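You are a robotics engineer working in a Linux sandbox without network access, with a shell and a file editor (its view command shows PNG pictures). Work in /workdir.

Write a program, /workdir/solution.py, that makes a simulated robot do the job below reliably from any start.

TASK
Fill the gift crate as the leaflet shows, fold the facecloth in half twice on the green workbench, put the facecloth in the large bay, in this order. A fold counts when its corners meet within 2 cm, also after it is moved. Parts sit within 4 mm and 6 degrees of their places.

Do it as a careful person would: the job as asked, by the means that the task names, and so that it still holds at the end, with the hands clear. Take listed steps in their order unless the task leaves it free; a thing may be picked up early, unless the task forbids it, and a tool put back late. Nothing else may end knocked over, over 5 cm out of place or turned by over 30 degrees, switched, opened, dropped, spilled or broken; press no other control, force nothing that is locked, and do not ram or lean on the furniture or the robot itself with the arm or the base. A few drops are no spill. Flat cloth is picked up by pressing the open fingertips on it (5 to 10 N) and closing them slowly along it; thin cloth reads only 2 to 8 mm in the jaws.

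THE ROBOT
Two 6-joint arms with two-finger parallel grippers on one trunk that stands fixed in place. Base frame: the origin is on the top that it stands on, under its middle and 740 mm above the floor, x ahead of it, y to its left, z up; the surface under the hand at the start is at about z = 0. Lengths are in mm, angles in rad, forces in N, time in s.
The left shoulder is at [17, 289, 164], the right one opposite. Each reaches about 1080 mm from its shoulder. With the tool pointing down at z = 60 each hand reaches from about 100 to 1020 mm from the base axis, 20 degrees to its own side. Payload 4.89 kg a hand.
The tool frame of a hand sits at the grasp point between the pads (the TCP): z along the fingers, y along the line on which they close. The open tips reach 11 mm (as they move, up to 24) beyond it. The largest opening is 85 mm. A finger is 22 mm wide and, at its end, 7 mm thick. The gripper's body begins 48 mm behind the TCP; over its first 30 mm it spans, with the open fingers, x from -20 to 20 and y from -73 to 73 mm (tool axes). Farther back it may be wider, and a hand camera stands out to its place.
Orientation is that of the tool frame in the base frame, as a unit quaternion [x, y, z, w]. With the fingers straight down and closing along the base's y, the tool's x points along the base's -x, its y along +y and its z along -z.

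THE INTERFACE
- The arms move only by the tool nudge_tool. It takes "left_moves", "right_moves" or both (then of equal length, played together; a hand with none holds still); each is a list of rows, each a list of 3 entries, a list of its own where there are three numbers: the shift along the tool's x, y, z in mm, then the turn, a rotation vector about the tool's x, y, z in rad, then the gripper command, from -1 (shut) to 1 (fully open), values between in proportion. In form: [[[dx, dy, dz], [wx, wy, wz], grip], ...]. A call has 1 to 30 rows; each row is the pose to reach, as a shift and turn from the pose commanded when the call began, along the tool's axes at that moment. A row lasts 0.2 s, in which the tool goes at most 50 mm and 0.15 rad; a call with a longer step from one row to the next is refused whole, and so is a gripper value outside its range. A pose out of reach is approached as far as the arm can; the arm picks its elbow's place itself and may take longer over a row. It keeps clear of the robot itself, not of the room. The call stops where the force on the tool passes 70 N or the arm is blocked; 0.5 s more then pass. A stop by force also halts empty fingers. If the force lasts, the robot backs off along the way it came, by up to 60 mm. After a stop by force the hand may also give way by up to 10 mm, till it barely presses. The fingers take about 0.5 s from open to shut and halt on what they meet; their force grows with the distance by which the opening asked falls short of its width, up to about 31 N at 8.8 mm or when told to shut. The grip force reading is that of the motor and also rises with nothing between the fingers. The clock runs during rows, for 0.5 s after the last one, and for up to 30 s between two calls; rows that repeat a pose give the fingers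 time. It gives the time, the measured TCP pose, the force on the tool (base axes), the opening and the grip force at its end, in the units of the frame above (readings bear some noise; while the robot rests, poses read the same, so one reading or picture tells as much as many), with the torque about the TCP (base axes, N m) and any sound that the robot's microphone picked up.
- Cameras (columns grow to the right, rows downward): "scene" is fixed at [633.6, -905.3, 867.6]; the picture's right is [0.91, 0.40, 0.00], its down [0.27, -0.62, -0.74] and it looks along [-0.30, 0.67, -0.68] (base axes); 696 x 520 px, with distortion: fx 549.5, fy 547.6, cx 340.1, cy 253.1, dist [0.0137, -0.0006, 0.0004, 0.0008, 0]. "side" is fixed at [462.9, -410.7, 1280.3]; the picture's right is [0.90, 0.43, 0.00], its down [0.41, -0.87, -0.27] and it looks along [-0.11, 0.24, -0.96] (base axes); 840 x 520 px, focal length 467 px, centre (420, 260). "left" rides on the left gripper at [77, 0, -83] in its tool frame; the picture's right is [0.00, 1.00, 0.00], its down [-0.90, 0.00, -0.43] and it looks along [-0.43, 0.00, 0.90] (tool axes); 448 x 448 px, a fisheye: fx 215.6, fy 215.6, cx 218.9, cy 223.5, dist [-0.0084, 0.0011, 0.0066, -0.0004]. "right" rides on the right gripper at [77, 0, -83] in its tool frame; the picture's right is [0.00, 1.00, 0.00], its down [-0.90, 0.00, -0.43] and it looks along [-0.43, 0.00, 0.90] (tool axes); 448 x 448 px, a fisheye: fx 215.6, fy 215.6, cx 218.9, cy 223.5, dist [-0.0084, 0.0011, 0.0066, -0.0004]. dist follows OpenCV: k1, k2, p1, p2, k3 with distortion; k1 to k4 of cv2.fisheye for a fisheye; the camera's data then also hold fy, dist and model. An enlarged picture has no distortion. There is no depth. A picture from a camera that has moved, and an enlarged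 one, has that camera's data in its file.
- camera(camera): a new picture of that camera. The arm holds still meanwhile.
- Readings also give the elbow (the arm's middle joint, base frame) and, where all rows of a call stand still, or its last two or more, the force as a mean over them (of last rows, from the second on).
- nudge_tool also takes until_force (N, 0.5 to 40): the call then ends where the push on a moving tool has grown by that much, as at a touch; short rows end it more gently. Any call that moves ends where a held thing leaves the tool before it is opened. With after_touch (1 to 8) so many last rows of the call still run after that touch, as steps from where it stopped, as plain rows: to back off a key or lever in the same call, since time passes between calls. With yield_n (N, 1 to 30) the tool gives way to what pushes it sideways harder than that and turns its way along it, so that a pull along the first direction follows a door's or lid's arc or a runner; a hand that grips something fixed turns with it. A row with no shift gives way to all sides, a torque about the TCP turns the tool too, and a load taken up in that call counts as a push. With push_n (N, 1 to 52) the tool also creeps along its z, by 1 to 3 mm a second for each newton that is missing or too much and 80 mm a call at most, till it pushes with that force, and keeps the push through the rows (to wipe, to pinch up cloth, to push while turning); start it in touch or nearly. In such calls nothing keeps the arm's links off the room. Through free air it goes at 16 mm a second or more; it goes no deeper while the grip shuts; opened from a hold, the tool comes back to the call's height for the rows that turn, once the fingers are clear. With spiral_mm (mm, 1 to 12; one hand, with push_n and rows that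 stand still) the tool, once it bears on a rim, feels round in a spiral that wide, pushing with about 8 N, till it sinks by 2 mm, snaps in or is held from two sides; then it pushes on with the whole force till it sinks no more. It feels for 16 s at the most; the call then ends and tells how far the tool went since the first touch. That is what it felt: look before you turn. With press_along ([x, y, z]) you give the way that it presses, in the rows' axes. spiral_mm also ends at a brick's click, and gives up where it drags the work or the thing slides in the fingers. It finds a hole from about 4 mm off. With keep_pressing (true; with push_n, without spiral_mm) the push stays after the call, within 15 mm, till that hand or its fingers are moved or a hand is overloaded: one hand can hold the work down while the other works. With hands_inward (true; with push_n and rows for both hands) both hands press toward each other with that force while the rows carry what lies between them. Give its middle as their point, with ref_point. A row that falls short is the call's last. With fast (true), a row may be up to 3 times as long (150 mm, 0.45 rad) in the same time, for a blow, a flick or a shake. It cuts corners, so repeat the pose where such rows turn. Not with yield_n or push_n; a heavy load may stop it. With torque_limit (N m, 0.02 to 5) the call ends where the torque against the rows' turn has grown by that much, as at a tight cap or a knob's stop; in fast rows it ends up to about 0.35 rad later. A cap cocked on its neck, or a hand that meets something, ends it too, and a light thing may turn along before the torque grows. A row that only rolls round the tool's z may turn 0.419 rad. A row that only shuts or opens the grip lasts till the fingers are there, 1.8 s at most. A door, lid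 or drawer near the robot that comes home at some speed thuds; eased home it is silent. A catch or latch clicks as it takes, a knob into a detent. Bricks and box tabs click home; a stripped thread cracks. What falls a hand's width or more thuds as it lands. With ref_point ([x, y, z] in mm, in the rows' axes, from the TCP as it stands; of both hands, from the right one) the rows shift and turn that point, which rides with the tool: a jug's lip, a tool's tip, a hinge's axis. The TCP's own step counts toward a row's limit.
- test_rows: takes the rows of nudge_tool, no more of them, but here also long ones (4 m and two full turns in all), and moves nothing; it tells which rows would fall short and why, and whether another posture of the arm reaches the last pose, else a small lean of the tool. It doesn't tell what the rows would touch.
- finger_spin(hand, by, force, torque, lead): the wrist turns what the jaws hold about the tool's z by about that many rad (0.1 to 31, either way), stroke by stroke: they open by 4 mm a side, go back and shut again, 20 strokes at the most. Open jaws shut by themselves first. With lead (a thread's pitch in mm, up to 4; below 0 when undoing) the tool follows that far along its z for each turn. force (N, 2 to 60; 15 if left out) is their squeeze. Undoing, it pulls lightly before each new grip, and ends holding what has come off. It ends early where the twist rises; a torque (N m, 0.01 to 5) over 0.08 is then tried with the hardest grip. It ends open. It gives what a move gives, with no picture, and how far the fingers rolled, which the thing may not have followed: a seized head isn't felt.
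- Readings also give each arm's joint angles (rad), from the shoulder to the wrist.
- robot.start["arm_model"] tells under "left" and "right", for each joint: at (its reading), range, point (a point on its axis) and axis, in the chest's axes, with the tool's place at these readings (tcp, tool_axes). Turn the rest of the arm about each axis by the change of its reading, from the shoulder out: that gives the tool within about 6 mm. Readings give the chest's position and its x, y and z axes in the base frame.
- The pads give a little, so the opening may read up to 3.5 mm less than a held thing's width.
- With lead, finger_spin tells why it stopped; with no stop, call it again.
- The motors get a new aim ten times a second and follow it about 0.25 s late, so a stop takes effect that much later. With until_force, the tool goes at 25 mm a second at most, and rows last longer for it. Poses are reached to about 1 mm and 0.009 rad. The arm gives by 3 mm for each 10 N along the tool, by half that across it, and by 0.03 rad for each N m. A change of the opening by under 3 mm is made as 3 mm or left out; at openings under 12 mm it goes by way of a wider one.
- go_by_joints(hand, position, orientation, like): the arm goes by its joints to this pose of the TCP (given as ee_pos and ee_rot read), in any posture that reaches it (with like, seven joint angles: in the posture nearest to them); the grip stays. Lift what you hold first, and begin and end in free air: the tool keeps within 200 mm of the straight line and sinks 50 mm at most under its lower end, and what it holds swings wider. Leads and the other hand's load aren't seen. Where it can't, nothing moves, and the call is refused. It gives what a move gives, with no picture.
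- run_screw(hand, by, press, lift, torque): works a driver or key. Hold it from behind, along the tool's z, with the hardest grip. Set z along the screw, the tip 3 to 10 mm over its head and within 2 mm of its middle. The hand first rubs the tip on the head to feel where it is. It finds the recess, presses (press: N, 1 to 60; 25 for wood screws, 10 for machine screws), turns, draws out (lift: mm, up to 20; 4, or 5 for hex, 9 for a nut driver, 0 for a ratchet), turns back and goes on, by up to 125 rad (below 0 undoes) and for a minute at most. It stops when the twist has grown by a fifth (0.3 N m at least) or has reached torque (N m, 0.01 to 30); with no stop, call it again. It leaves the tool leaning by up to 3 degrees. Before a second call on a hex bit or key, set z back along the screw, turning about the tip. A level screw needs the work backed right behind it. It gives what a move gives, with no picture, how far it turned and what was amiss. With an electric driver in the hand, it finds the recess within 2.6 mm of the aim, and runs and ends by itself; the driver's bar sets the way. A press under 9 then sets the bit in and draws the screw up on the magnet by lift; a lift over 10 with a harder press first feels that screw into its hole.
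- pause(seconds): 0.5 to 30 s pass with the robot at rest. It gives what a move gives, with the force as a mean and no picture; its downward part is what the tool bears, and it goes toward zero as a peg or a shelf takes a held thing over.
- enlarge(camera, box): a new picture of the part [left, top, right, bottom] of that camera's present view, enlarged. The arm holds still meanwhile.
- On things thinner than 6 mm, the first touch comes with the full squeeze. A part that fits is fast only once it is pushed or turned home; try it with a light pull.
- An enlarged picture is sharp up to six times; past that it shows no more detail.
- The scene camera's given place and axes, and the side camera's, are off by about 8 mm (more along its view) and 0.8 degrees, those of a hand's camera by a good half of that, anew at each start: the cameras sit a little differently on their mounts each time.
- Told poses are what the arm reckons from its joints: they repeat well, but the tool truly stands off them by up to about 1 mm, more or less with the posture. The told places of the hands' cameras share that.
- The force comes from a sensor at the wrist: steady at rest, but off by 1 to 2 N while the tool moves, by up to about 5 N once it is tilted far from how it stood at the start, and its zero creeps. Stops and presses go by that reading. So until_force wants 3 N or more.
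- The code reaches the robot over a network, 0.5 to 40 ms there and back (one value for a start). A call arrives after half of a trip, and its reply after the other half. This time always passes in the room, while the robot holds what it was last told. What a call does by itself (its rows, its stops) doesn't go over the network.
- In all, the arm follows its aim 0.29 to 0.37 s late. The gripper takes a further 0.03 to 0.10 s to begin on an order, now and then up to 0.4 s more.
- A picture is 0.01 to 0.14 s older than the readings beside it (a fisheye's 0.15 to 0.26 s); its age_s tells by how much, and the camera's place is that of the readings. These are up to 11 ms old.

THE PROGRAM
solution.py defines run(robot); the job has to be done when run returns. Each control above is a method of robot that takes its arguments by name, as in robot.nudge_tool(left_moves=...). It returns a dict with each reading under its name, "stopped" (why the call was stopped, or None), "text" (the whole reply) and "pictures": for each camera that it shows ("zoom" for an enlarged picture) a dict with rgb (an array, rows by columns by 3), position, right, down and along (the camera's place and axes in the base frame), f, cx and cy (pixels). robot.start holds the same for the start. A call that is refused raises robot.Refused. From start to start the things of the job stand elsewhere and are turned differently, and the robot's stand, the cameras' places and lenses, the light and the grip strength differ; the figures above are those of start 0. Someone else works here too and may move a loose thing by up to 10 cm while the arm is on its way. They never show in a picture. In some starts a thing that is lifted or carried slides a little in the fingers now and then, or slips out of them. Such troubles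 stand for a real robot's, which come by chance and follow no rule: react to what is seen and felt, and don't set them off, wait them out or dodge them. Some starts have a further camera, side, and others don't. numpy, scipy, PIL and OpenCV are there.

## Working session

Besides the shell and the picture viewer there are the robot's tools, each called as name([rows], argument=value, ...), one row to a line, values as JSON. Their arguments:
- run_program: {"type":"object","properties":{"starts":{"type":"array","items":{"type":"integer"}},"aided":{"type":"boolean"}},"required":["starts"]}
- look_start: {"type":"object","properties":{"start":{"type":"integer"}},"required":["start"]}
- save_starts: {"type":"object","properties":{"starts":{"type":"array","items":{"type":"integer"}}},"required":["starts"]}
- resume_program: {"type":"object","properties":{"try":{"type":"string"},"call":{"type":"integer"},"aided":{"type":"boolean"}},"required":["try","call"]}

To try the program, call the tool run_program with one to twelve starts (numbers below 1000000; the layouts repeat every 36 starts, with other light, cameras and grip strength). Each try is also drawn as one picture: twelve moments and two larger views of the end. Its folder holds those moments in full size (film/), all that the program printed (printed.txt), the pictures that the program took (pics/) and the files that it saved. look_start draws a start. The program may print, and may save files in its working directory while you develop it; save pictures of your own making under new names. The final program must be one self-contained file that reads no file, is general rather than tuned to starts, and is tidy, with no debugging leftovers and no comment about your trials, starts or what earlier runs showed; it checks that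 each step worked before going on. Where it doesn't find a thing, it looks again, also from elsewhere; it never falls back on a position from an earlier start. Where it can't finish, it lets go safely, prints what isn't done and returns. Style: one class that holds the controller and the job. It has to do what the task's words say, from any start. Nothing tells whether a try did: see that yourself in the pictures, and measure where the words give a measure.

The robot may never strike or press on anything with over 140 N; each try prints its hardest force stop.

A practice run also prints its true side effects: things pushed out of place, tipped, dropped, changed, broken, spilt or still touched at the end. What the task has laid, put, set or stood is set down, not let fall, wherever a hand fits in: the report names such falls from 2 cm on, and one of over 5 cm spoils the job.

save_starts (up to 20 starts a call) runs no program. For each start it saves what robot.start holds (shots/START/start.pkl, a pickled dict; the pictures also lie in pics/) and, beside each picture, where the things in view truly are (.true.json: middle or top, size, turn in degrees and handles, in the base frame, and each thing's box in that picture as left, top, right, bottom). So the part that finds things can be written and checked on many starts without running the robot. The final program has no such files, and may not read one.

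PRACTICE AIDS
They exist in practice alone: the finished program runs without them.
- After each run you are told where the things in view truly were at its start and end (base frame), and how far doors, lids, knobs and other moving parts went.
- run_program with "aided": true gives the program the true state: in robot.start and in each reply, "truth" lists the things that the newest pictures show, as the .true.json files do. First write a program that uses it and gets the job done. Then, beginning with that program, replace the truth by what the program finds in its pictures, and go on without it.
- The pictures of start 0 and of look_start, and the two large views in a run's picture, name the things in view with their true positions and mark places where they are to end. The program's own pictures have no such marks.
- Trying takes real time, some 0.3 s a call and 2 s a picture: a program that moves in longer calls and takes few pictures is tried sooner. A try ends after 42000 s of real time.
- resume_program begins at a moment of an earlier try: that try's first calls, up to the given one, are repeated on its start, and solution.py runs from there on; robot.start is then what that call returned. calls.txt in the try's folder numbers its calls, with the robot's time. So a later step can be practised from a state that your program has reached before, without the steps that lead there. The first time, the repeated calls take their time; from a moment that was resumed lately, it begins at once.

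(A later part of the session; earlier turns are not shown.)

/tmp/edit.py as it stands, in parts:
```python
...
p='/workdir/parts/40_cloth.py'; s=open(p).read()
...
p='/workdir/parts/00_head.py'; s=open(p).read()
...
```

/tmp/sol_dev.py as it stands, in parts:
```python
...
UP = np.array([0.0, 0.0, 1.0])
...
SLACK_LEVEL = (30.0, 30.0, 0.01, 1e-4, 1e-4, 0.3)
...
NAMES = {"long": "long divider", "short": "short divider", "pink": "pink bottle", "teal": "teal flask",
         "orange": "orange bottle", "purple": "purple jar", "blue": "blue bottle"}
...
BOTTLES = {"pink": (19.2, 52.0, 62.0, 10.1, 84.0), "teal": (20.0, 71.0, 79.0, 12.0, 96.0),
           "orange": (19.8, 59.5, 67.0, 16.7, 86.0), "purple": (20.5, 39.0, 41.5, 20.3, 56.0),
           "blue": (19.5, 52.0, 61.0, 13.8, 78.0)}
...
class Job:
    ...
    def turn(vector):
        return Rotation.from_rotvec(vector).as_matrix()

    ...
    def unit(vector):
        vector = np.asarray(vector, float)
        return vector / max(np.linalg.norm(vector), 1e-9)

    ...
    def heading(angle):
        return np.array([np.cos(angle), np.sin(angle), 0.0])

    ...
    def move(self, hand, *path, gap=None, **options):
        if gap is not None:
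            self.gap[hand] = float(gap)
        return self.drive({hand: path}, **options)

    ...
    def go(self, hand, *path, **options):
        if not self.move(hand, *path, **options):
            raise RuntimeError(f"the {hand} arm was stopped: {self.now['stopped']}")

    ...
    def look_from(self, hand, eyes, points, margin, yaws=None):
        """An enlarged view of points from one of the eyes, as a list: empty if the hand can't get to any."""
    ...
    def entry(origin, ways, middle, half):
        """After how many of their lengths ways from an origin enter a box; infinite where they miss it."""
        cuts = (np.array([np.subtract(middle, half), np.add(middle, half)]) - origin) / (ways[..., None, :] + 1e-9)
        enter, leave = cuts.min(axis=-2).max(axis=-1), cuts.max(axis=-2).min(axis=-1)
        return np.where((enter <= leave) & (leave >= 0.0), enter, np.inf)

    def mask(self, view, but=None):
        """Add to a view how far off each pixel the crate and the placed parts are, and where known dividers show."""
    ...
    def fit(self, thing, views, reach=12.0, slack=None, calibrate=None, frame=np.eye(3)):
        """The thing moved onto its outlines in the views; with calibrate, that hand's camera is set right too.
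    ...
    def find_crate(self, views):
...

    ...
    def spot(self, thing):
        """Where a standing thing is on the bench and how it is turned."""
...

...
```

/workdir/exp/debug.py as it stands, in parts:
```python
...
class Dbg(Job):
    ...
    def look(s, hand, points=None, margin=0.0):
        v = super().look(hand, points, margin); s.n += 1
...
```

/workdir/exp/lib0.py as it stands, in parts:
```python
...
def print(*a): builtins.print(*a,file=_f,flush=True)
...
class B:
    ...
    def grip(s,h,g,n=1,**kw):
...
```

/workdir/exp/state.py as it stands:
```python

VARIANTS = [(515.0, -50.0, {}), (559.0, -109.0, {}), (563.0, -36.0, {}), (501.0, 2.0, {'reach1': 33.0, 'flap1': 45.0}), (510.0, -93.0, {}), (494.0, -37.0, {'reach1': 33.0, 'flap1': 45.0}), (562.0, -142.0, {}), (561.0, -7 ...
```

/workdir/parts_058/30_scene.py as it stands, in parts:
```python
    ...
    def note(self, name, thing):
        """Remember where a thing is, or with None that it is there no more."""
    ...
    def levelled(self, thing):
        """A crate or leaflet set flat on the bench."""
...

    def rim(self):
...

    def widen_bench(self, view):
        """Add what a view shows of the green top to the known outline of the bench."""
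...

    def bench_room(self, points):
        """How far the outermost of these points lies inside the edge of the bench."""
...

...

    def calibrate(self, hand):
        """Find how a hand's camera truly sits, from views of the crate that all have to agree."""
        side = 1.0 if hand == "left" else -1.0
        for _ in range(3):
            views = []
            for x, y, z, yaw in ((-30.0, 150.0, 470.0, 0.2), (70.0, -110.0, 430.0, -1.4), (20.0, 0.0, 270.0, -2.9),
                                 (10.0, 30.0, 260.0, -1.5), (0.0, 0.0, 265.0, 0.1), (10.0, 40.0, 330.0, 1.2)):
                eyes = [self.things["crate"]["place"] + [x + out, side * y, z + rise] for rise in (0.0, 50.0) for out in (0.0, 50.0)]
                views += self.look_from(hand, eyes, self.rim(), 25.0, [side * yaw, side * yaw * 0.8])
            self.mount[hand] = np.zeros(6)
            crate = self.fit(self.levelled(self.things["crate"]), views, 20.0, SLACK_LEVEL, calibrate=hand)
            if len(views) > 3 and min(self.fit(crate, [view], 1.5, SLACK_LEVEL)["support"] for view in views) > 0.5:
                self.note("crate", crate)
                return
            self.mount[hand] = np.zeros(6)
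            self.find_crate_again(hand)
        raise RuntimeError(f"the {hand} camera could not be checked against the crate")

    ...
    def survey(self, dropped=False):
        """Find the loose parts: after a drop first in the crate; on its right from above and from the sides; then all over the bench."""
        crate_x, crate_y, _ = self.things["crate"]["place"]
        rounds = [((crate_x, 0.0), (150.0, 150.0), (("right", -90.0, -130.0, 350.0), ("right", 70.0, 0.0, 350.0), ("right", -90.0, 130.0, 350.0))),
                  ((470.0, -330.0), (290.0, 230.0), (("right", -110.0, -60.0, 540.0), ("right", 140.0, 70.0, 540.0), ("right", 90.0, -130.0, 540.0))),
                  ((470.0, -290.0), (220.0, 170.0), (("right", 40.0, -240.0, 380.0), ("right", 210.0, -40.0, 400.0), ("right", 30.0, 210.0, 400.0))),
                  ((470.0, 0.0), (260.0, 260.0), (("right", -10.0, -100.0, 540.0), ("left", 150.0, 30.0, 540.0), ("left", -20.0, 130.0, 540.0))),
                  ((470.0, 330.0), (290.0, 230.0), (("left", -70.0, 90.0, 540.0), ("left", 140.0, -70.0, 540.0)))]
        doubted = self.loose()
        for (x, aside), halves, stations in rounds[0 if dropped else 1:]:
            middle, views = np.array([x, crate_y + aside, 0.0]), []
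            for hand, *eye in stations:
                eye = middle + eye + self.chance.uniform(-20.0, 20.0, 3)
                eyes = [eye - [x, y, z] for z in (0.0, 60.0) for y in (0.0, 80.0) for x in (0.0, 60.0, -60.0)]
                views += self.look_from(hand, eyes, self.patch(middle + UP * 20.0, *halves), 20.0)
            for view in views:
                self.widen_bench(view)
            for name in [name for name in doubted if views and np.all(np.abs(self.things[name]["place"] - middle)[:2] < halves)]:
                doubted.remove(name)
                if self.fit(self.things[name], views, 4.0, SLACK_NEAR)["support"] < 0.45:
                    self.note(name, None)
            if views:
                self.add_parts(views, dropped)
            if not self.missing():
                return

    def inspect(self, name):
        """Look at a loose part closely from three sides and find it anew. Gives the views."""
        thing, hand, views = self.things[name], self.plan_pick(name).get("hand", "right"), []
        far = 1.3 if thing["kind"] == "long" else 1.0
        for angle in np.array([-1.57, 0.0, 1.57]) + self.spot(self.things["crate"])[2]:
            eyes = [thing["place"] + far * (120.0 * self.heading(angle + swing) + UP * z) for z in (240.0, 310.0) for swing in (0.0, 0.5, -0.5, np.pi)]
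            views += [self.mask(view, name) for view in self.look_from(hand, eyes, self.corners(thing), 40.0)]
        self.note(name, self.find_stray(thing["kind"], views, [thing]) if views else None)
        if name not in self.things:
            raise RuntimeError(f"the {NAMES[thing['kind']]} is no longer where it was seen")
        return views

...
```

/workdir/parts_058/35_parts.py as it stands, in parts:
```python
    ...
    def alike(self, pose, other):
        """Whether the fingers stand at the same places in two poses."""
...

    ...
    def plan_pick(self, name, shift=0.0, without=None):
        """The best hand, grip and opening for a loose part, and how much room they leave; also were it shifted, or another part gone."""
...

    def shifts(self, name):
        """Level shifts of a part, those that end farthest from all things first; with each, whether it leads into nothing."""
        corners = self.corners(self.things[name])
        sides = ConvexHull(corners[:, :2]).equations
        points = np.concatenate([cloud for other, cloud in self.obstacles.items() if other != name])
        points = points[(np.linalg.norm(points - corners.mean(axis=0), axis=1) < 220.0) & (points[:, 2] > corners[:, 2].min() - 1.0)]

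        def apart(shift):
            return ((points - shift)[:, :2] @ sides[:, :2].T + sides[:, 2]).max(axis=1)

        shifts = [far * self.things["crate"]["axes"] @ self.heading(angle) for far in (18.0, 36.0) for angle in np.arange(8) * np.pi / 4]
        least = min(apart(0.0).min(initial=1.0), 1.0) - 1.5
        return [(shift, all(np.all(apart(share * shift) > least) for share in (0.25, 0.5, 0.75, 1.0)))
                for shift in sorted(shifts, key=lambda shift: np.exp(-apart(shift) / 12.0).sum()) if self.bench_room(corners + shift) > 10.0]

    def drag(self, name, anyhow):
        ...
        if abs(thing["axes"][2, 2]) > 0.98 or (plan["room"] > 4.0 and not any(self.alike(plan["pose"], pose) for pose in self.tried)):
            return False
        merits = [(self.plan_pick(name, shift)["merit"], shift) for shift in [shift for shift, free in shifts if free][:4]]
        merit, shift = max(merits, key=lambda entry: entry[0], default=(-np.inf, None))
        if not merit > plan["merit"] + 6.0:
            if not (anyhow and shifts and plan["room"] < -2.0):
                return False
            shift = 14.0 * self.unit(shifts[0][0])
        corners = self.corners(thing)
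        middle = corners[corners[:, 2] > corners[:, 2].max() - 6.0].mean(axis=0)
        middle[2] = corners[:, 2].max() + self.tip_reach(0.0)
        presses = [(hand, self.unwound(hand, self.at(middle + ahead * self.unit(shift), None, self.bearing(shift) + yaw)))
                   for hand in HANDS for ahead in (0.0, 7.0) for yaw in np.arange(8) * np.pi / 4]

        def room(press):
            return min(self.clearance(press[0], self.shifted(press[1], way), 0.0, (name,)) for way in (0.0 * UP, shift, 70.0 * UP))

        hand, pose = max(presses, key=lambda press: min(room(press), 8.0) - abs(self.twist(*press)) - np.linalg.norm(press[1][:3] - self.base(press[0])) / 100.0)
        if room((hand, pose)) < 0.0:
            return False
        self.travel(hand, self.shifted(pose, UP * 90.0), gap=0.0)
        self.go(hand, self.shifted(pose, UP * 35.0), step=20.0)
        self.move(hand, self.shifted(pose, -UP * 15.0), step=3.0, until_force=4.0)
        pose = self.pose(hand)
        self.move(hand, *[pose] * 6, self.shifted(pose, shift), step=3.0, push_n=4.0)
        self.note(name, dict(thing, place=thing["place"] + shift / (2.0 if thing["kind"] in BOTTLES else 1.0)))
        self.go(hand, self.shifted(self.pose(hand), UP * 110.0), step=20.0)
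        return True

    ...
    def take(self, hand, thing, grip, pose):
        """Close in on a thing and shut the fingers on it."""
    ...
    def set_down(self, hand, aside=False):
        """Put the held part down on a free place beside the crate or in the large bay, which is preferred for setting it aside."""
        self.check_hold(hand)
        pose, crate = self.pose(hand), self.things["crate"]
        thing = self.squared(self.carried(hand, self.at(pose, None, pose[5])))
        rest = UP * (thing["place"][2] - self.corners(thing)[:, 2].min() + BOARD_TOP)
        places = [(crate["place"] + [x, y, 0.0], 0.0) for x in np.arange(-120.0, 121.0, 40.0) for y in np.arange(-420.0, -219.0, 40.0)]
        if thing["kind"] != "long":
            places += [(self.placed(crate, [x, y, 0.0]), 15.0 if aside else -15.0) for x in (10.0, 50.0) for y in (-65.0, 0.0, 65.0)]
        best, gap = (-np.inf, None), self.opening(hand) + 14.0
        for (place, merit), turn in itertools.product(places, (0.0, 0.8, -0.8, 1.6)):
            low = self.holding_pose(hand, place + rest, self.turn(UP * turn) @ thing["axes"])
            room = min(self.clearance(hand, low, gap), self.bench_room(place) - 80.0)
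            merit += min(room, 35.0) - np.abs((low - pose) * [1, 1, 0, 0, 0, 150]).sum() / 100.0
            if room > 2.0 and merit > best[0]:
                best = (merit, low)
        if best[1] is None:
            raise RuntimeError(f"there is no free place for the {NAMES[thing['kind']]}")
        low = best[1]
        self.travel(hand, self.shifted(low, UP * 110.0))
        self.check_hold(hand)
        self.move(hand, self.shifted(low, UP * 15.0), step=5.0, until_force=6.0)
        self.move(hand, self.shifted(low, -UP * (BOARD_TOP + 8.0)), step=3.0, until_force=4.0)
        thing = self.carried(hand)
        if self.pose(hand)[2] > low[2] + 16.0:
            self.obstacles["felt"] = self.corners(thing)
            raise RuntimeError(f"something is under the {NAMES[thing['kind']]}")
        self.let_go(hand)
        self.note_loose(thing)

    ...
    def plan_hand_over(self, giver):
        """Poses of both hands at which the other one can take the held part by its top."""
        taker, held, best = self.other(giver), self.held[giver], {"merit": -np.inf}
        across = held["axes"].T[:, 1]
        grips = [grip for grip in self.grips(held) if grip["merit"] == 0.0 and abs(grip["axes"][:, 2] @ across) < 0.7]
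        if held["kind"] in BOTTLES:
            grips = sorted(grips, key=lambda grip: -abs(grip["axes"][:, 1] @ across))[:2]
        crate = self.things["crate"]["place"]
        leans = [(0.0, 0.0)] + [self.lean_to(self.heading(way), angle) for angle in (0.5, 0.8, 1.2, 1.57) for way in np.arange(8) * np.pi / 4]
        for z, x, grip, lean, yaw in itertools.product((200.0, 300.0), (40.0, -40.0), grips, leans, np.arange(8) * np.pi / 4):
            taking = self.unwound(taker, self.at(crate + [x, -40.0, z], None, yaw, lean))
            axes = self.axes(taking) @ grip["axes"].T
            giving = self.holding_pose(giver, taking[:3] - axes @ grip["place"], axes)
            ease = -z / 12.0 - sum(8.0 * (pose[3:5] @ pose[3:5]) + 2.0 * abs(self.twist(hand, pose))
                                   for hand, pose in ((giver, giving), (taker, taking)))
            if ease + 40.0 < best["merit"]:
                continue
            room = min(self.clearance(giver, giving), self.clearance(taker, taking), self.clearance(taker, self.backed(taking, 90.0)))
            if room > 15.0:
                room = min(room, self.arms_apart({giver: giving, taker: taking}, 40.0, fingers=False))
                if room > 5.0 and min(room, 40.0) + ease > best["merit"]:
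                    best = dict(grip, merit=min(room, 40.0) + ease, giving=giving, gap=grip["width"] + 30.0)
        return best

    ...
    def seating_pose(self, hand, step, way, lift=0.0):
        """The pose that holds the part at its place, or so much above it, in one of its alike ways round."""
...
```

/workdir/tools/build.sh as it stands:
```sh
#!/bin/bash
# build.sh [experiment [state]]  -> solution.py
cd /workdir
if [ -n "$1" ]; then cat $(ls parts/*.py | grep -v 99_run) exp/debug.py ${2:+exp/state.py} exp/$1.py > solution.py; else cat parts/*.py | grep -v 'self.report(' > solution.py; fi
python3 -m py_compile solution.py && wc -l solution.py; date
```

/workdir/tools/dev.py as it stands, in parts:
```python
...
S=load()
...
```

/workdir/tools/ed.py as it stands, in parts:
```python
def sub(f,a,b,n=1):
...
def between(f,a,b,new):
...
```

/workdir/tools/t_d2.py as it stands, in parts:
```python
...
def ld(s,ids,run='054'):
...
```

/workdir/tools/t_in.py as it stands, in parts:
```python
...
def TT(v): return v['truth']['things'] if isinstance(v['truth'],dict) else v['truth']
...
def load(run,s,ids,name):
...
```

```bash
cd /workdir/tools; cat > /tmp/e1.py <<'EOF'
from ed import *
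sub('30_scene.py','''    def calibrate(self, hand):''','''    def follow_crate(self, views):
        """The crate is light: see whether it has been pushed."""
        crate = self.fit(self.levelled(self.things["crate"]), views, 16.0, SLACK_LEVEL)
        if crate["support"] < 0.5:
            crate = self.find_crate(views)
        if crate["support"] > 0.45:
            self.note("crate", crate)

    def calibrate(self, hand):''')
sub('30_scene.py','''            for view in views:
                self.widen_bench(view)
            for name in [name''','''            for view in views:
                self.widen_bench(view)
            if views and stations is rounds[0][2]:
                self.follow_crate(views)
            for name in [name''')
sub('30_scene.py','''            views += [self.mask(view, name) for view in self.look_from(hand, eyes, self.corners(thing), 40.0)]
        self.note(name, self.find_stray''','''            views += self.look_from(hand, eyes, self.corners(thing), 40.0)
        if views and np.linalg.norm(thing["place"] - self.things["crate"]["place"]) < 220.0:
            self.follow_crate([self.look(hand, self.rim(), 40.0)])
        views = [self.mask(view, name) for view in views]
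        self.note(name, self.find_stray''')
sub('35_parts.py','''            for _ in range(3):
                goal = self.seating_pose(hand, step, way, low)
                self.go(hand''','''            for _ in range(3):
                goal = self.seating_pose(hand, step, way, low)
                if np.linalg.norm((goal - hover)[3:5]) > 0.45:
                    raise RuntimeError(f"the {NAMES[kind]} has swung in the fingers")
                self.go(hand''')
sub('35_parts.py','''            grips = sorted(grips, key=lambda grip: -abs(grip["axes"][:, 1] @ across))[:2]
''','''            grips = sorted(grips, key=lambda grip: -abs(grip["axes"][:, 1] @ across))[:2]
        elif held["kind"] == "short" and abs(across[1]) > 0.7:
            grips = []
''')
sub('35_parts.py','''        rest = UP * (thing["place"][2]''','''        if thing["kind"] == "short" and abs(thing["axes"][2, 0]) > 0.9:
            # On its end it could not be taken any better, so it is leant over and comes to lie flat.
            thing["axes"] = self.turn(0.6 * thing["axes"][:, 2]) @ thing["axes"]
        rest = UP * (thing["place"][2]''')
between('35_parts.py','    def shifts(self, name):','        corners = self.corners(thing)\n        middle = corners[','''    def shifts(self, name, lengths):
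        """Level shifts of a part, those that end farthest from all things first; with each, whether it leads into nothing."""
        corners = self.corners(self.things[name])
        sides = ConvexHull(corners[:, :2]).equations
        points = np.concatenate([cloud for other, cloud in self.obstacles.items() if other != name])
        points = points[(np.linalg.norm(points - corners.mean(axis=0), axis=1) < 184.0 + max(lengths)) & (points[:, 2] > corners[:, 2].min() - 1.0)]

        def apart(shift):
            return ((points - shift)[:, :2] @ sides[:, :2].T + sides[:, 2]).max(axis=1)

        shifts = [far * self.things["crate"]["axes"] @ self.heading(angle) for far in lengths for angle in np.arange(8) * np.pi / 4]
        least = min(apart(0.0).min(initial=1.0), 1.0) - 1.5
        return [(shift, all(np.all(apart(share * shift) > least) for share in np.linspace(0.125, 1.0, 8)))
                for shift in sorted(shifts, key=lambda shift: np.exp(-apart(shift) / 12.0).sum()) if self.bench_room(corners + shift) > 10.0]

    def plan_drag(self, name, anyhow):
        """The shift that makes a lying or leaning part easier to take, or None.

        With anyhow, a part that can't be taken goes towards the most open side even if it can hardly move.
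        """
        plan = self.plan_pick(name)
        if abs(self.things[name]["axes"][2, 2]) > 0.98 or (plan["room"] > 4.0 and not any(self.alike(plan["pose"], pose) for pose in self.tried)):
            return None
        near = self.shifts(name, (18.0, 36.0))
        for shifts in (near, self.shifts(name, (80.0, 130.0, 180.0)) if plan["room"] < 0.0 else []):
            merits = [(self.plan_pick(name, shift)["merit"], shift) for shift in [shift for shift, free in shifts if free][:4]]
            merit, shift = max(merits, key=lambda entry: entry[0] - np.linalg.norm(entry[1]) / 20.0, default=(-np.inf, None))
            if merit > plan["merit"] + 6.0:
                return shift
        return 14.0 * self.unit(near[0][0]) if anyhow and near and plan["room"] < -2.0 else None

    def drag(self, name, anyhow):
        """Press the shut fingertips on a part and draw it to where it is easier to take. False if that isn't done."""
        thing, shift = self.things[name], self.plan_drag(name, anyhow)
        if shift is None:
            return False
''')
sub('35_parts.py','''for way in (0.0 * UP, shift, 70.0 * UP))''','''for way in (0.0 * UP, shift / 2, shift, 70.0 * UP))''')
sub('35_parts.py','''        self.note(name, dict(thing, place=thing["place"] + shift / (2.0 if thing["kind"] in BOTTLES else 1.0)))
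''','''        if thing["kind"] in BOTTLES:
            # Across its axis it rolls, and goes half as far as the fingers.
            shift = (shift + thing["axes"][:, 2] * (shift @ thing["axes"][:, 2])) / 2
        self.note(name, dict(thing, place=thing["place"] + shift))
''')
EOF
PYTHONPATH=. python3 /tmp/e1.py; cd ..; cat exp/debug.py; cat tools/lg.sh; tools/lg.sh 058 11 '$p' | head -2; grep -n "DROP\|FAILED\|FILLED\|slipped" runs/058_start11/log.txt runs/058_start10/log.txt | cut -c1-160
```

```text
import pickle, builtins, traceback, time, functools
_f = open('log.txt', 'w') if __name__ != 'solution' else None
def fmt(x):
    if isinstance(x, (np.ndarray, float, np.floating)): return np.round(x, 2).tolist()
    if isinstance(x, dict) and 'place' in x and 'kind' in x:
        return '%s@%s z%s yaw%.1f sup%.2f' % (x['kind'], np.round(x['place'], 1).tolist(), np.round(x['axes'][:, 2], 3).tolist(), np.degrees(np.arctan2(x['axes'][1, 0], x['axes'][0, 0])), x['support'])
    if isinstance(x, (list, tuple)) and len(x) < 8: return [fmt(y) for y in x]
    if isinstance(x, (str, int, bool, type(None), np.bool_)): return x
    return '..'
def log(*a): builtins.print(*[fmt(x) for x in a], file=_f, flush=True)
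def print(*a): log('PRINT', *[str(x) for x in a], *([traceback.format_exc()] if a[0].startswith(('Stopped', 'While')) else []))
class Dbg(Job):
    def __init__(s, robot):
        s.n = 0; s.calls = 0; s.truth = robot.start.get('truth'); s.tag = ''; s.depth = 0; s.stack = []
        super().__init__(robot)
        pickle.dump(robot.start, open('start.pkl', 'wb'))
    @classmethod
    def resume(cls, robot):
        import base64, zlib
        _, STATE, par = min(STATES, key=lambda v: abs(v[0] - robot.start['time_s'])); globals().update(par); log('PARAM', str(par))
        s = cls.__new__(cls); s.__dict__.update(pickle.loads(zlib.decompress(base64.b64decode(STATE))))
        s.robot = robot; s.n = 0; s.truth = robot.start.get('truth'); s.tag = ''; s.depth = 0; s.stack = []
        s.now.update(robot.start)
        return s
    def call(s, name, **a):
        r = super().call(name, **a); s.calls += 1
        if r.get('truth'): s.truth = r['truth']
        if r['stopped']: log('  ' * s.depth, 'STOP', s.calls, r['stopped'][r['stopped'].find(':') + 1:][:50], *[x for h in HANDS if h + '_moves' in a for x in (s.pose(h), r[h + '_force'])])
        for l in r['text'].split('\n'):
            if 'reach' in l and name == 'nudge_tool': log('SHORT', s.calls, l[:260], s.pose('left'), s.pose('right'))
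            if 'sound' in l or 'hear' in l or 'thud' in l: log('SOUND', s.calls, l)
        return r
    def th(s, name):
        T = (s.truth['things'] if isinstance(s.truth, dict) else s.truth) or []
        return [t for t in T if name in t['name']]
    def look(s, hand, points=None, margin=0.0):
        v = super().look(hand, points, margin); s.n += 1
        v['id'] = s.n
        pickle.dump(dict(v, truth=s.truth, mount=dict(s.mount), gain=dict(s.gain), call=s.calls, tag=s.tag or '/'.join(s.stack), things=dict(s.things), held={h: s.held[h] and dict(s.held[h]) for h in HANDS}, seated=list(s.seated), now={k: x for k, x in s.now.items() if k not in ('pictures', 'truth')}), open('v%03d.pkl' % s.n, 'wb'))
        return v
    def note(s, name, thing):
        if thing and not (s.stack and s.stack[-1] in ('make_room', 'slide_leaflet')):
            T = sorted(s.th(thing['kind']), key=lambda t: np.linalg.norm(np.array(t['centre']) - thing['place']))[:1]
            log('  ' * s.depth, 'note v%d' % s.n, name, thing, *['TRUE %s yaw %s tilt %s' % (t['centre'], t.get('yaw'), t.get('tilt')) for t in T])
        super().note(name, thing)
    def note_carried(s, hand, thing):
        T = sorted(s.th(thing['kind']), key=lambda t: np.linalg.norm(np.array(t['centre']) - thing['place']))[:1]
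        log('  ' * s.depth, 'carried v%d' % s.n, thing, 'moved', thing['place'] - s.carried(hand)['place'], 'gap', s.opening(hand), *['TRUE %s yaw %s tilt %s' % (t['centre'], t.get('yaw'), t.get('tilt')) for t in T])
        super().note_carried(hand, thing)
    def set_gap(s, hands, gap, rows=1, **o):
        r = super().set_gap(hands, gap, rows, **o)
        if gap > 0 and getattr(s, 'snaps', 0) and rows > 2: s.snap('open')
        if gap == 0: log('  ' * s.depth, 'shut', *[x for h in ([hands] if isinstance(hands, str) else hands) for x in (s.pose(h), s.opening(h), r[h + '_force'])])
        return r
    def show(s, h, *a): log(s.calls, s.now['time_s'], *a, h, s.pose(h), s.now[h + '_force'], s.opening(h), s.now[h + '_grip_force'])
    def save(s):
        pickle.dump({k: ({a: x for a, x in v.items() if a not in ('pictures', 'truth')} if k == 'now' else v) for k, v in s.__dict__.items() if k not in ('robot', 'start', 'n', 'calls', 'truth', 'tag', 'depth', 'stack')}, open('state%03d.pkl' % s.calls, 'wb'))
def traced(name):
    f = getattr(Job, name)
    def g(s, *a, **k):
        log('  ' * s.depth + '>', name, 'call', s.calls, 't', s.now['time_s'], *a, *([s.pose(a[0]), s.now[a[0] + '_torque']] if name in ('lower', 'rub') else [])); s.depth += 1; s.stack.append(name)
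        if s.depth == 1: s.save()
        try:
            r = f(s, *a, **k)
            if r is not None: log('  ' * s.depth + '=', r)
            return r
        finally: s.depth -= 1; s.stack.pop()
    setattr(Dbg, name, g)
for _n in 'overview calibrate measure_leaflet survey add_parts back_out inspect clear_round drag dig_out set_down make_room slide_leaflet fill pick lift take hand_over seat lower rub withdraw in_place find_crate_again'.split():
    if hasattr(Job, _n): traced(_n)

class Cl(Dbg):
    k = 0; snaps = False; until = 1e9; folds = 0; packets = 0
    def snap(s, tag):
        if s.snaps:
            for h in HANDS:
                p, A = s.tool(h)
                if p[2] > 130 or s.parked(h): continue
                v = Job.look(s, h, [p + 10 * A[:, 2], p + 70 * A[:, 2]], 45.0); s.k += 1; cv2.imwrite('hand%02d_%s%s.jpg' % (s.k, h[0], tag), v['rgb'][:, :, ::-1])
            s.cl('snap ' + tag)
    def own(s):
        return next((t['own_corners'] for t in s.th('facecloth') if 'own_corners' in t), None)
    def cl(s, tag):
        for t in s.th('facecloth'): log('CLOTH', tag, 'v%d' % s.n, 'call', s.calls, 't', s.now['time_s'], str(np.array(t['own_corners']).astype(int).tolist()).replace(' ', ''), t['lies_open'], t['top_z'])
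        for t in s.th('leaflet'):
            if np.linalg.norm(np.subtract(getattr(s, 'leaf', t['centre']), t['centre'])) > 2: log('LEAFLET MOVED', s.leaf, t['centre'])
            s.leaf = t['centre']
    def lead(s, stances, step=22.0):
        super().lead(stances, step); log('  lead', s.calls, *[x for h in stances[0] for x in (s.pose(h), s.now[h + '_force'], s.opening(h))])
        if s.gap['left'] < 30: s.snap('lead')
    def work_jaws(s, hands, *a, **k):
        super().work_jaws(hands, *a, **k); log('  jaws', s.calls, *[x for h in hands for x in (s.pose(h), s.now[h + '_force'], s.opening(h))])
    def see_cloth(s, *a, **k):
        if s.now['time_s'] > s.until: raise TimeoutError('time')
        o = super().see_cloth(*a, **k); s.cl('see'); Q, fill = s.rectangle(o); log('RECT', Q[:, :2].round(), np.linalg.norm(Q - np.roll(Q, -1, 0), axis=1), fill, s.share(o)); s.save(); return o
    def report(s, kind, *a):
        import json
        log('REPORT', json.dumps(dict(kind=kind, v=s.n, call=s.calls, t=s.now['time_s'], own=s.own(), data=a, P={k: globals()[k] for k in s.shown}, yaw=s.bearing(s.things['crate']['axes'][:, 0])), default=lambda x: np.round(x, 1).tolist()))
    shown = ()
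    def make_room_to_fold(s): super().make_room_to_fold(); log('LANE', s.lane, s.strips); s.leaf = None; del s.leaf
    def spread(s, pairs, peel): log('STAGE', 'peel' if peel else 'spread', s.calls); super().spread(pairs, peel)
    def tug(s, ways): log('STAGE', 'tug', s.calls); super().tug(ways)
    def first_fold(s, Q): log('STAGE fold1', s.calls); s.folds += 1; return super().first_fold(Q)
    def second_fold(s, Q): log('STAGE fold2', s.calls); s.packets += 1; return super().second_fold(Q)
    def put_away(s, Q): log('STAGE away', s.calls); super().put_away(Q)
    def in_reach(s, st):
        r = super().in_reach(st)
        if not r: log('PRINT out of reach')
        return r
#!/bin/bash
# lg.sh RUN start range
sed -n "$3" /workdir/runs/$1_start$2/log.txt | grep -v "leaflet\|= \[\|clear_round\|= False\|= True\|dig_out\|= right\|= left\|> pick\|> inspect\|> drag\|crate crate\|> lift\|> survey\|> add_parts\|> rub\|> lower\|> in_place" | awk '/shut/{if(p)next;p=1;print;next}{p=0;print}' | sed -E 's/the force on the tool changed by as much as was a//; s/^ +//; s/ t [0-9.]+//; s/(take call [0-9]+ [a-z]+) .*\.\. /\1 /; s/note (v[0-9]+) [a-z]+ ([0-9]) /\1 \2/; s/PRINT Trying again: (the )?/!! /; s/\.0\b//g' | cut -c1-${4:-150}
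END 761 1346
runs/058_start11/log.txt:42:DROP long [438.2, -100.1, 130.3] rel [-71.84, -0.56, 130.3]
runs/058_start11/log.txt:80:FILLED long 112.9
runs/058_start11/log.txt:93:DROP short [469.7, -171.7, 104.9] rel [-47.2, -75.51, 105.09]
runs/058_start11/log.txt:128:FILLED short 103.2
runs/058_start11/log.txt:152:FILLED short 48.1
runs/058_start11/log.txt:178:FILLED short 57.2
runs/058_start11/log.txt:210:FILLED short 78.7
runs/058_start11/log.txt:223:DROP pink [531.0, -190.2, 195.1] rel [3.03, -99.36, 195.89]
runs/058_start11/log.txt:255:FILLED pink 98.0
runs/058_start11/log.txt:281:FILLED teal 79.1
runs/058_start11/log.txt:560:FAILED orange 663.3
runs/058_start11/log.txt:563:    try: super().fill(); log('FILLED', step[0], s.now['time_s'] - t); s.until = 1e9
runs/058_start11/log.txt:583:    log('FAILED', step[0], s.now['time_s'] - t); s.until = 1e9; raise TimeoutError('give up')
runs/058_start10/log.txt:37:DROP long [508.8, -51.6, 156.1] rel [-60.39, -44.58, 156.1]
runs/058_start10/log.txt:102:FILLED long 190.9
runs/058_start10/log.txt:116:DROP short [492.4, -187.6, 156.0] rel [-81.48, -180.07, 156.06]
runs/058_start10/log.txt:299:FILLED short 422.3
runs/058_start10/log.txt:312:DROP short [470.0, -35.6, 103.9] rel [-96.5, -24.75, 104.57]
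runs/058_start10/log.txt:349:FILLED short 114.8
runs/058_start10/log.txt:362:DROP short [519.5, 17.1, 104.3] rel [-47.36, 24.77, 104.93]
runs/058_start10/log.txt:405:FILLED short 142.6
runs/058_start10/log.txt:447:DROP short [474.3, 64.6, 103.8] rel [-96.71, 75.27, 104.25]
runs/058_start10/log.txt:545:FILLED short 369.6
runs/058_start10/log.txt:557:DROP pink [583.0, -106.9, 200.9] rel [2.89, -98.72, 202.06]
runs/058_start10/log.txt:589:FILLED pink 87.3
runs/058_start10/log.txt:610:FILLED teal 48.1
runs/058_start10/log.txt:636:FILLED orange 74.4
runs/058_start10/log.txt:662:FILLED purple 75.5
runs/058_start10/log.txt:676:DROP blue [588.6, -102.6, 202.7] rel [7.43, -96.61, 202.9]
runs/058_start10/log.txt:941:FAILED blue 758.2
runs/058_start10/log.txt:944:    try: super().fill(); log('FILLED', step[0], s.now['time_s'] - t); s.until = 1e9
runs/058_start10/log.txt:993:    log('FAILED', step[0], s.now['time_s'] - t); s.until = 1e9; raise TimeoutError('give up')
```

```bash
cd /workdir; tools/build.sh; sed -n 1,30p tools/v_in.py; grep -n "note v.* blue" runs/058_start10/log.txt | tail -8 | cut -c1-200;  grep -n "note v.* orange" runs/058_start11/log.txt | tail -12 | cut -c1-200; ls runs/058_start10/state* runs/058_start11/state* | tail -30 | tr '\n' ' '
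```

```text
2694 solution.py
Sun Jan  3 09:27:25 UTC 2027
from t_in import *
ims=[]
for a in sys.argv[2:]:
    s,i=map(int,a.split(':'))
    for s2,ids,name,_ in cases(sys.argv[1]):
        if s2==s and ids[0]==i:
            j,V,T0,t=load(sys.argv[1],s,ids,name); g=j.search(T0['kind'],V); c=g+[x for x in [j.find_stray(T0['kind'],V,[T0])] if x]
            print(a,t['centre'],[(x['place'].round().tolist(),round(j.agreement(x,V),2),round(float(x['support']),2),int(j.cover(j.skin(x['kind']),x['place'][None],x['axes'][None],V)[0][0])) for x in c])
            for v in V:
                im=bgr(v).copy()
                for x,col in zip(c,((0,255,0),(255,255,0),(0,0,255))): cv2.polylines(im,[cv2.convexHull(j.project(v,j.corners(x)).astype(np.int32))],True,col,1)
                cv2.circle(im,tuple(j.project(v,np.array(t['centre'],float)).astype(int).tolist()),4,(255,0,255),-1); C=j.things['crate']
                for P in ([[-120,-123,40],[-120,123,40]],[[-72,-123,41],[-72,123,41]],[[-120,-123,40],[0,-123,40]]): cv2.polylines(im,[j.project(v,j.placed(C,P)).astype(np.int32)],False,(0,0,255),1)
                ims.append(im[40:408,40:408])
montage(ims,3,'/workdir/view/a.png',0.62)
882:       note v327 blue 0 blue@[554.2, -155.6, 19.7] z[-1.0, -0.011, 0.0] yaw90.7 sup0.80 TRUE [554.0, -154.0, 19.0] yaw -89.0 tilt 90
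894:       note v330 blue 0 blue@[554.1, -155.7, 19.6] z[-1.0, -0.009, 0.0] yaw92.1 sup0.80 TRUE [554.0, -154.0, 19.0] yaw -89.0 tilt 90
900:       note v330 blue 0 blue@[554.3, -162.7, 19.6] z[-1.0, -0.009, 0.0] yaw92.1 sup0.80 TRUE [554.0, -154.0, 19.0] yaw -89.0 tilt 90
903:       note v333 blue 0 blue@[554.4, -155.5, 19.6] z[-1.0, -0.011, 0.0] yaw90.7 sup0.80 TRUE [554.0, -154.0, 19.0] yaw -89.0 tilt 90
915:       note v336 blue 0 blue@[554.3, -155.6, 19.7] z[-1.0, -0.011, 0.0] yaw-90.5 sup0.80 TRUE [554.0, -154.0, 19.0] yaw -89.0 tilt 90
921:       note v336 blue 0 blue@[554.5, -162.6, 19.7] z[-1.0, -0.011, 0.0] yaw-90.5 sup0.80 TRUE [555.0, -154.0, 19.0] yaw -89.0 tilt 90
924:       note v339 blue 0 blue@[554.7, -155.4, 19.6] z[-1.0, -0.019, 0.0] yaw-89.1 sup0.79 TRUE [555.0, -154.0, 19.0] yaw -89.0 tilt 90
936:       note v342 blue 0 blue@[554.7, -155.4, 19.6] z[-1.0, -0.021, 0.0] yaw91.8 sup0.79 TRUE [555.0, -154.0, 19.0] yaw -89.0 tilt 90
474:       note v188 orange 0 orange@[595.8, -244.6, 20.0] z[-0.997, -0.078, 0.0] yaw94.5 sup0.83 TRUE [596.0, -244.0, 20.0] yaw 96.0 tilt 90
483:       note v189 orange 0 orange@[595.8, -244.6, 20.0] z[-0.997, -0.077, 0.0] yaw94.7 sup0.86 TRUE [596.0, -244.0, 20.0] yaw 96.0 tilt 90
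490:       note v192 orange 0 orange@[595.9, -244.7, 20.0] z[-0.997, -0.078, 0.0] yaw94.5 sup0.80 TRUE [596.0, -244.0, 20.0] yaw 96.0 tilt 90
499:       note v193 orange 0 orange@[595.8, -244.7, 20.0] z[-0.997, -0.079, 0.0] yaw94.6 sup0.84 TRUE [596.0, -244.0, 20.0] yaw 96.0 tilt 90
506:       note v196 orange 0 orange@[595.9, -244.6, 20.0] z[-0.997, -0.079, 0.0] yaw-85.5 sup0.82 TRUE [596.0, -244.0, 20.0] yaw 96.0 tilt 90
515:       note v197 orange 0 orange@[595.9, -244.5, 20.0] z[-0.997, -0.079, 0.0] yaw-85.6 sup0.82 TRUE [596.0, -244.0, 20.0] yaw 96.0 tilt 90
522:       note v200 orange 0 orange@[595.9, -244.5, 19.9] z[-0.997, -0.078, -0.0] yaw-85.5 sup0.82 TRUE [596.0, -244.0, 20.0] yaw 96.0 tilt 90
528:       note v200 orange 0 orange@[578.0, -246.3, 19.9] z[-0.997, -0.078, -0.0] yaw-85.5 sup0.82 TRUE [561.0, -248.0, 19.0] yaw 96.0 tilt 90
531:       note v203 orange 0 orange@[559.7, -248.2, 19.9] z[-0.997, -0.077, 0.0] yaw94.5 sup0.81 TRUE [560.0, -248.0, 20.0] yaw 96.0 tilt 90
540:       note v204 orange 0 orange@[559.7, -248.2, 19.9] z[-0.997, -0.079, 0.0] yaw94.6 sup0.83 TRUE [560.0, -248.0, 20.0] yaw 96.0 tilt 90
547:       note v207 orange 0 orange@[559.7, -248.1, 19.9] z[-0.997, -0.077, 0.0] yaw-86.1 sup0.82 TRUE [560.0, -248.0, 20.0] yaw 96.0 tilt 90
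556:       note v208 orange 0 orange@[559.7, -248.1, 19.9] z[-0.997, -0.078, 0.0] yaw-87.3 sup0.86 TRUE [560.0, -248.0, 20.0] yaw 96.0 tilt 90
runs/058_start10/state000.pkl runs/058_start10/state004.pkl runs/058_start10/state020.pkl runs/058_start10/state023.pkl runs/058_start10/state024.pkl runs/058_start10/state040.pkl runs/058_start10/state049.pkl runs/058_start10/state156.pkl runs/058_start10/state434.pkl runs/058_start10/state511.pkl runs/058_start10/state601.pkl runs/058_start10/state798.pkl runs/058_start10/state859.pkl runs/058_start10/state892.pkl runs/058_start10/state939.pkl runs/058_start10/state986.pkl runs/058_start11/state000.pkl runs/058_start11/state004.pkl runs/058_start11/state020.pkl runs/058_start11/state023.pkl runs/058_start11/state035.pkl runs/058_start11/state053.pkl runs/058_start11/state062.pkl runs/058_start11/state132.pkl runs/058_start11/state205.pkl runs/058_start11/state246.pkl runs/058_start11/state289.pkl runs/058_start11/state344.pkl runs/058_start11/state407.pkl runs/058_start11/state452.pkl 
```

```bash
cd /workdir; sed -n 1,30p tools/t_in.py; tools/lg.sh 058 11 '470,560p' 170 | cut -c1-170 | head -50
```

```text
# t_in.py RUN part: offline check of find_stray on logged inspect views
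from t_d2 import *
import glob,os,time
def TT(v): return v['truth']['things'] if isinstance(v['truth'],dict) else v['truth']
def cases(run):
    for d in sorted(glob.glob('/workdir/runs/%s_start*'%run)):
        s=int(d.split('start')[1]); meta=d+'/meta.pkl'
        if not os.path.exists(meta): pickle.dump([{k:v[k] for k in ('id','tag','camera','place','call','truth','seated')} for v in (pickle.load(open(f,'rb')) for f in sorted(glob.glob(d+'/v*.pkl')))],open(meta,'wb'))
        M=pickle.load(open(meta,'rb')); seen=[]; L=[l.split() for l in open(d+'/log.txt') if l.lstrip().startswith('>') and 'back_out' not in l]
        for w,nx in zip(L,L[1:]):
            if w[1]!='inspect': continue
            ids=[m['id'] for m in M if int(w[3])<m['call']<=int(nx[3]) and m['tag'].endswith('inspect')]
            if ids: yield s,ids,w[6]+' '+w[7],seen
def load(run,s,ids,name):
    j,V=ld(s,ids,run); j.bench=np.array([[-100,-700],[800,-700],[800,600],[-100,600]],np.float32); T0=j.things[name]
    V=[v for v in V if v['f'][0]>max(x['f'][0] for x in V)*.62]
    for t in TT(V[-1]):
        C=j.things['crate']
        if 'crate' in t['name'] and np.linalg.norm((t['centre']-C['place'])[:2])>2.5: j.note('crate',dict(C,place=np.array([*t['centre'][:2],0.]),axes=j.turn([0,0,np.radians(t['yaw']-90)])))
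    ts=[t for v in V for t in TT(v) if t['name'].startswith(T0['kind']) and all(np.linalg.norm(j.goal(st)['place']-t['centre'])>4 for st in j.seated)]
    t=min(ts,key=lambda t:np.linalg.norm(t['centre']-T0['place']),default=None)
    return j,[j.mask(v,name) for v in V],T0,t
if __name__=='__main__':
    run=sys.argv[1]
    for s,ids,name,seen in cases(run):
        if s%2!=int(sys.argv[2]): continue
        j,V,T0,t=load(run,s,ids,name)
        if t is None or any(np.linalg.norm(np.subtract(t['centre'],c))<3 for c in seen): continue
        seen.append(t['centre']); f=j.find_stray(T0['kind'],V,[T0]); C=j.things['crate']
        print(s,ids[0],name,'rel',((t['centre']-C['place'])@C['axes']).round().astype(int).tolist(),t['tilt'],*(['err %.1f'%np.linalg.norm(t['centre']-f['place']),(f['place']-t['centre']).round(),'ag %.2f sup %.2f'%(j.agreement(f,V),f['support'])] if f else ['err 99 NONE']),flush=True)
!! fingers met something on their way to the orange bottle
v188 0orange@[595.8, -244.6, 20] z[-0.997, -0.078, 0] yaw94.5 sup0.83 TRUE [596, -244, 20] yaw 96 tilt 90
v189 0orange@[595.8, -244.6, 20] z[-0.997, -0.077, 0] yaw94.7 sup0.86 TRUE [596, -244, 20] yaw 96 tilt 90
> take call 683 right [625.85, -242.41, 34.26, 0.01, 0, 0.08]
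STOP 685   [626.1, -242.4, 59.4, 0.01, 0, 0.08] [-0.3, 0, 0.7]
!! fingers met something on their way to the orange bottle
v192 0orange@[595.9, -244.7, 20] z[-0.997, -0.078, 0] yaw94.5 sup0.80 TRUE [596, -244, 20] yaw 96 tilt 90
v193 0orange@[595.8, -244.7, 20] z[-0.997, -0.079, 0] yaw94.6 sup0.84 TRUE [596, -244, 20] yaw 96 tilt 90
> take call 698 right [604.4, -243.97, 34.28, -0.01, -0, 0.08]
STOP 700   [605.1, -243.4, 59.8, -0, -0, 0.08] [-0.1, -0.1, 1.2]
!! fingers met something on their way to the orange bottle
v196 0orange@[595.9, -244.6, 20] z[-0.997, -0.079, 0] yaw-85.5 sup0.82 TRUE [596, -244, 20] yaw 96 tilt 90
v197 0orange@[595.9, -244.5, 20] z[-0.997, -0.079, 0] yaw-85.6 sup0.82 TRUE [596, -244, 20] yaw 96 tilt 90
> take call 713 right [617.63, -246.98, 33.65, 0.3, 0.02, 0.08]
STOP 715   [618.2, -249.7, 43, 0.3, 0.03, 0.08] [-0.1, -1.6, -0.2]
!! fingers met something on their way to the orange bottle
v200 0orange@[595.9, -244.5, 19.9] z[-0.997, -0.078, -0] yaw-85.5 sup0.82 TRUE [596, -244, 20] yaw 96 tilt 90
STOP 728   [582.9, -245.4, 62.5, 0, -0, 0.1] [-0.1, 0.6, 0.6]
v200 0orange@[578, -246.3, 19.9] z[-0.997, -0.078, -0] yaw-85.5 sup0.82 TRUE [561, -248, 19] yaw 96 tilt 90
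v203 0orange@[559.7, -248.2, 19.9] z[-0.997, -0.077, 0] yaw94.5 sup0.81 TRUE [560, -248, 20] yaw 96 tilt 90
v204 0orange@[559.7, -248.2, 19.9] z[-0.997, -0.079, 0] yaw94.6 sup0.83 TRUE [560, -248, 20] yaw 96 tilt 90
> take call 742 right [581.16, -246.49, 34.23, -0, 0, 0.08]
STOP 744   [581, -246.4, 59.1, -0, 0, 0.08] [-0.6, -0.7, 1.3]
!! fingers met something on their way to the orange bottle
v207 0orange@[559.7, -248.1, 19.9] z[-0.997, -0.077, 0] yaw-86.1 sup0.82 TRUE [560, -248, 20] yaw 96 tilt 90
v208 0orange@[559.7, -248.1, 19.9] z[-0.997, -0.078, 0] yaw-87.3 sup0.86 TRUE [560, -248, 20] yaw 96 tilt 90
> take call 757 right [589.69, -245.72, 34.23, -0, 0, 0.08]
STOP 759   [589.7, -245.7, 59.2, -0, 0, 0.08] [-0.4, 0.4, -0.7]
!! fingers met something on their way to the orange bottle
FAILED orange 663.3
```

```bash
cd /workdir/tools; sed -n 1,25p t_d2.py; cat > t_dg.py <<'EOF'
from t_in import *
for s,i,name,st in ((11,207,'orange 0',452),(11,200,'orange 0',452),(10,339,'blue 0',986)):
    j,V=ld(s,[i],'058'); S=pickle.load(open('/workdir/runs/058_start%d/state%03d.pkl'%(s,st),'rb')); j.bench=S['bench']; j.obstacles['board']=S['obstacles']['board']; j.now.update(V[0]['now'])
    C=j.things['crate']; print(C['place'],j.spot(C),[ (t['centre'],t['yaw']) for t in TT(V[0]) if 'crate' in t['name']], (j.things[name]['place']-C['place'])@C['axes'])
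    t=time.time(); p=j.plan_pick(name); print({k:np.round(p[k],2) for k in ('pose','gap','room','merit','width')},time.time()-t)
    t=time.time(); sh=j.plan_drag(name,True); print('drag',sh,time.time()-t)
    for x,free in j.shifts(name,(80.,130.,180.)):
        if free: q=j.plan_pick(name,x); print('   ',x.round(),round(q['room'],1),round(q['merit'],1))
EOF
python3 t_dg.py
```

```text
from dev import *
def ld(s,ids,run='054'):
    j=job(s%36); V=[pickle.load(open('/workdir/runs/%s_start%d/v%03d.pkl'%(run,s,i),'rb')) for i in ids]; v=V[-1]; j.gain=v['gain']; j.mount=v['mount']; j.seated=v['seated']; j.held=v['held']; j.now.update(v['now'])
    for n,t in v['things'].items(): j.note(n,t)
    for w in V: j.widen_bench(w)
    return j,V
if __name__=='__main__':
    j,V=ld(27,(14,15,16))
    for g in j.divider_guesses(V):
        f=j.fit(g,V,9.); print(g['kind'],g['place'],g['axes'][:,0],'ov %.2f'%j.overlap(g,V),'->',f['place'],'sup %.2f ov %.2f'%(f['support'],j.overlap(f,V)),j.rests(f))
    for s,ids in ((61,(49,50)),(20,(22,23)),(27,(28,29)),(13,(25,26))):
        j,V=ld(s,ids); c=j.things['crate']['place']
        print(s,[ (v['camera'],(j.eye(v)[0]-c).round(),v['tag'][-10:]) for v in V])
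    j,V=ld(20,(23,)); v=V[0]; j.shade(v,'brown'); H=np.dstack(v['hsv'])
    for p in ((232,150),(240,190),(250,230),(258,260),(225,120),(300,380),(200,400)): print(p,H[p[1],p[0]])
    j,V=ld(20,(22,)); v=V[0]; j.shade(v,'brown'); H=np.dstack(v['hsv'])
    for p in ((232,100),(232,250),(200,420),(150,410),(260,400)): print(p,H[p[1],p[0]])
[517.87 -91.22  -0.25] [517.87 -91.22   0.1 ] [([517.0, -91.0, 20.0], 96.0)] [  26.45 -160.3    20.13]
{'pose': array([ 581.16, -246.51,   34.23,   -0.  ,    0.  ,    0.08]), 'gap': np.float64(51.6), 'room': np.float64(-1.71), 'merit': np.float64(-27.15), 'width': np.float64(39.6)} 0.3796043395996094
drag [79.62  7.75 -0.02] 1.8446226119995117
    [80.  8. -0.] 0.1 -20.0
[517.87 -91.22  -0.25] [517.87 -91.22   0.1 ] [([517.0, -91.0, 20.0], 96.0)] [  62.78 -160.11   20.2 ]
{'pose': array([ 617.3 , -242.8 ,   34.28,   -0.  ,    0.  ,    0.08]), 'gap': np.float64(51.6), 'room': np.float64(-1.92), 'merit': np.float64(-28.52), 'width': np.float64(39.6)} 0.37279176712036133
drag None 1.8552303314208984
[579.41  -6.38  -0.31] [579.41  -6.38   0.02] [([578.0, -5.0, 20.0], 91.0)] [ -28.29 -155.62   19.86]
{'pose': array([ 574.04, -166.58,   33.36,    0.3 ,    0.  ,    0.01]), 'gap': np.float64(51.0), 'room': np.float64(-3.24), 'merit': np.float64(-38.78), 'width': np.float64(39.0)} 0.5077812671661377
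drag [  0.31 -14.     0.01] 3.2767646312713623
    [130.   3.   0.] -3.2 -41.1
    [80.  2.  0.] -3.2 -40.2
```

```bash
cd /workdir; sed -n 116,186p parts/10_motion.py
```

```text
    @staticmethod
    def tip_reach(gap):
        """How far the fingertips stand beyond the TCP."""
        return float(np.interp(gap, [0, 20, 43, 60, 75, 85], [24.0, 24.0, 22.0, 19.0, 15.0, 11.0]))

    def hand_boxes(self, gap):
        """The gripper as boxes (middle, half size) in the tool frame."""
        tip, half = self.tip_reach(gap), gap / 2
        boxes = [((0.0, 0.0, -70.0), (20.0, 62.0 + 0.13 * gap, 22.0))]
        for side in (-1.0, 1.0):
            boxes.append(((0.0, side * (half + 3.75), tip - 19.0), (11.0, 3.75, 19.0)))
            boxes.append(((0.0, side * (half + 10.0), tip - 38.0), (14.0, 10.0, 10.0)))
            boxes.append(((0.0, side * (half + 17.0), tip - 58.0), (19.0, 20.0, 10.0)))
        return boxes

    @staticmethod
    def link_distance(points, a, b):
        along = np.clip((points - a) @ (b - a) / ((b - a) @ (b - a)), 0.0, 1.0)
        return np.linalg.norm(points - a - along[:, None] * (b - a), axis=1)

    def arm_spheres(self, hand, pose, gap, fingers=True):
        """An arm with its gripper as spheres: rows of middle and radius."""
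        posture = self.posture(hand, pose)
        links = [(a, b, radius + (0.0 if number else 15.0)) for number, (a, b, radius) in enumerate(posture["links"] if posture else [])]
        spheres = [np.c_[np.linspace(a, b, 2 + int(np.linalg.norm(b - a) / 30)), np.full(2 + int(np.linalg.norm(b - a) / 30), radius)]
                   for a, b, radius in links]
        for y, z, radius in ((gap / 2, 10.0, 14.0), (gap / 2 + 8.0, -20.0, 18.0), (gap / 4 + 28.0, -55.0, 26.0), (20.0, -90.0, 34.0))[0 if fingers else 2:]:
            spheres.append(np.c_[pose[:3] + np.array([[0.0, y, z], [0.0, -y, z]]) @ self.axes(pose).T, [radius] * 2])
        return np.concatenate(spheres)

    @staticmethod
    def spheres_apart(first, second):
        return float((cdist(first[:, :3], second[:, :3]) - first[:, 3:] - second[:, 3]).min())

    def arms_apart(self, poses, gap=FULL_GAP, fingers=True):
        return self.spheres_apart(*(self.arm_spheres(hand, poses[hand], gap, fingers) for hand in HANDS))

    def clearance(self, hand, pose, gap=FULL_GAP, ignore=(), load=True, only_arm=False, taking=False, pinching=False):
        """The least distance of arm, gripper and load from the known things and the bench top.

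        A hand that is taking a part or pinching cloth has none of the things between its fingers; the latter keeps its low wrist farther off them.
        """
        posture = self.posture(hand, pose)
        if posture is None:
            return -1000.0
        axes = self.axes(pose)
        least = min(min(a[2], b[2]) - radius for a, b, radius in posture["links"])
        clouds = [cloud for name, cloud in self.obstacles.items() if name not in ignore]
        points = np.concatenate(clouds) if clouds else np.full((1, 3), 1e4)
        for number, (a, b, radius) in enumerate(posture["links"]):
            nearest = self.link_distance(points[points[:, 2] > min(a[2], b[2]) - radius - 100.0], a, b).min(initial=1e4)
            least = min(least, nearest - radius - (20.0 if pinching and number > 2 else 0.0))
        if only_arm:
            return float(least)
        local = (points[np.linalg.norm(points - pose[:3], axis=1) < 260.0] - pose[:3]) @ axes
        boxes = self.hand_boxes(gap)
        if taking or pinching:
            boxes.append(((0.0, 0.0, self.tip_reach(gap) - 19.0), (11.0, gap / 2 + (7.5 if taking else 0.0), 19.0)))
        if load and self.held[hand]:
            corners = self.corners(self.held[hand])
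            boxes.append(((corners.max(axis=0) + corners.min(axis=0)) / 2, np.ptp(corners, axis=0) / 2))
        for middle, half in boxes:
            beyond = np.abs(local - middle) - half
            apart = np.linalg.norm(np.maximum(beyond, 0.0), axis=1) + np.minimum(beyond.max(axis=1), 0.0)
            least = min(least, apart.min(initial=1e4))
            if middle[2] < -25.0:
                least = min(least, pose[2] + axes[2] @ middle - np.abs(axes[2]) @ half)
        return float(least)

    def way_clearance(self, hand, path, gap, floor=-np.inf):
```

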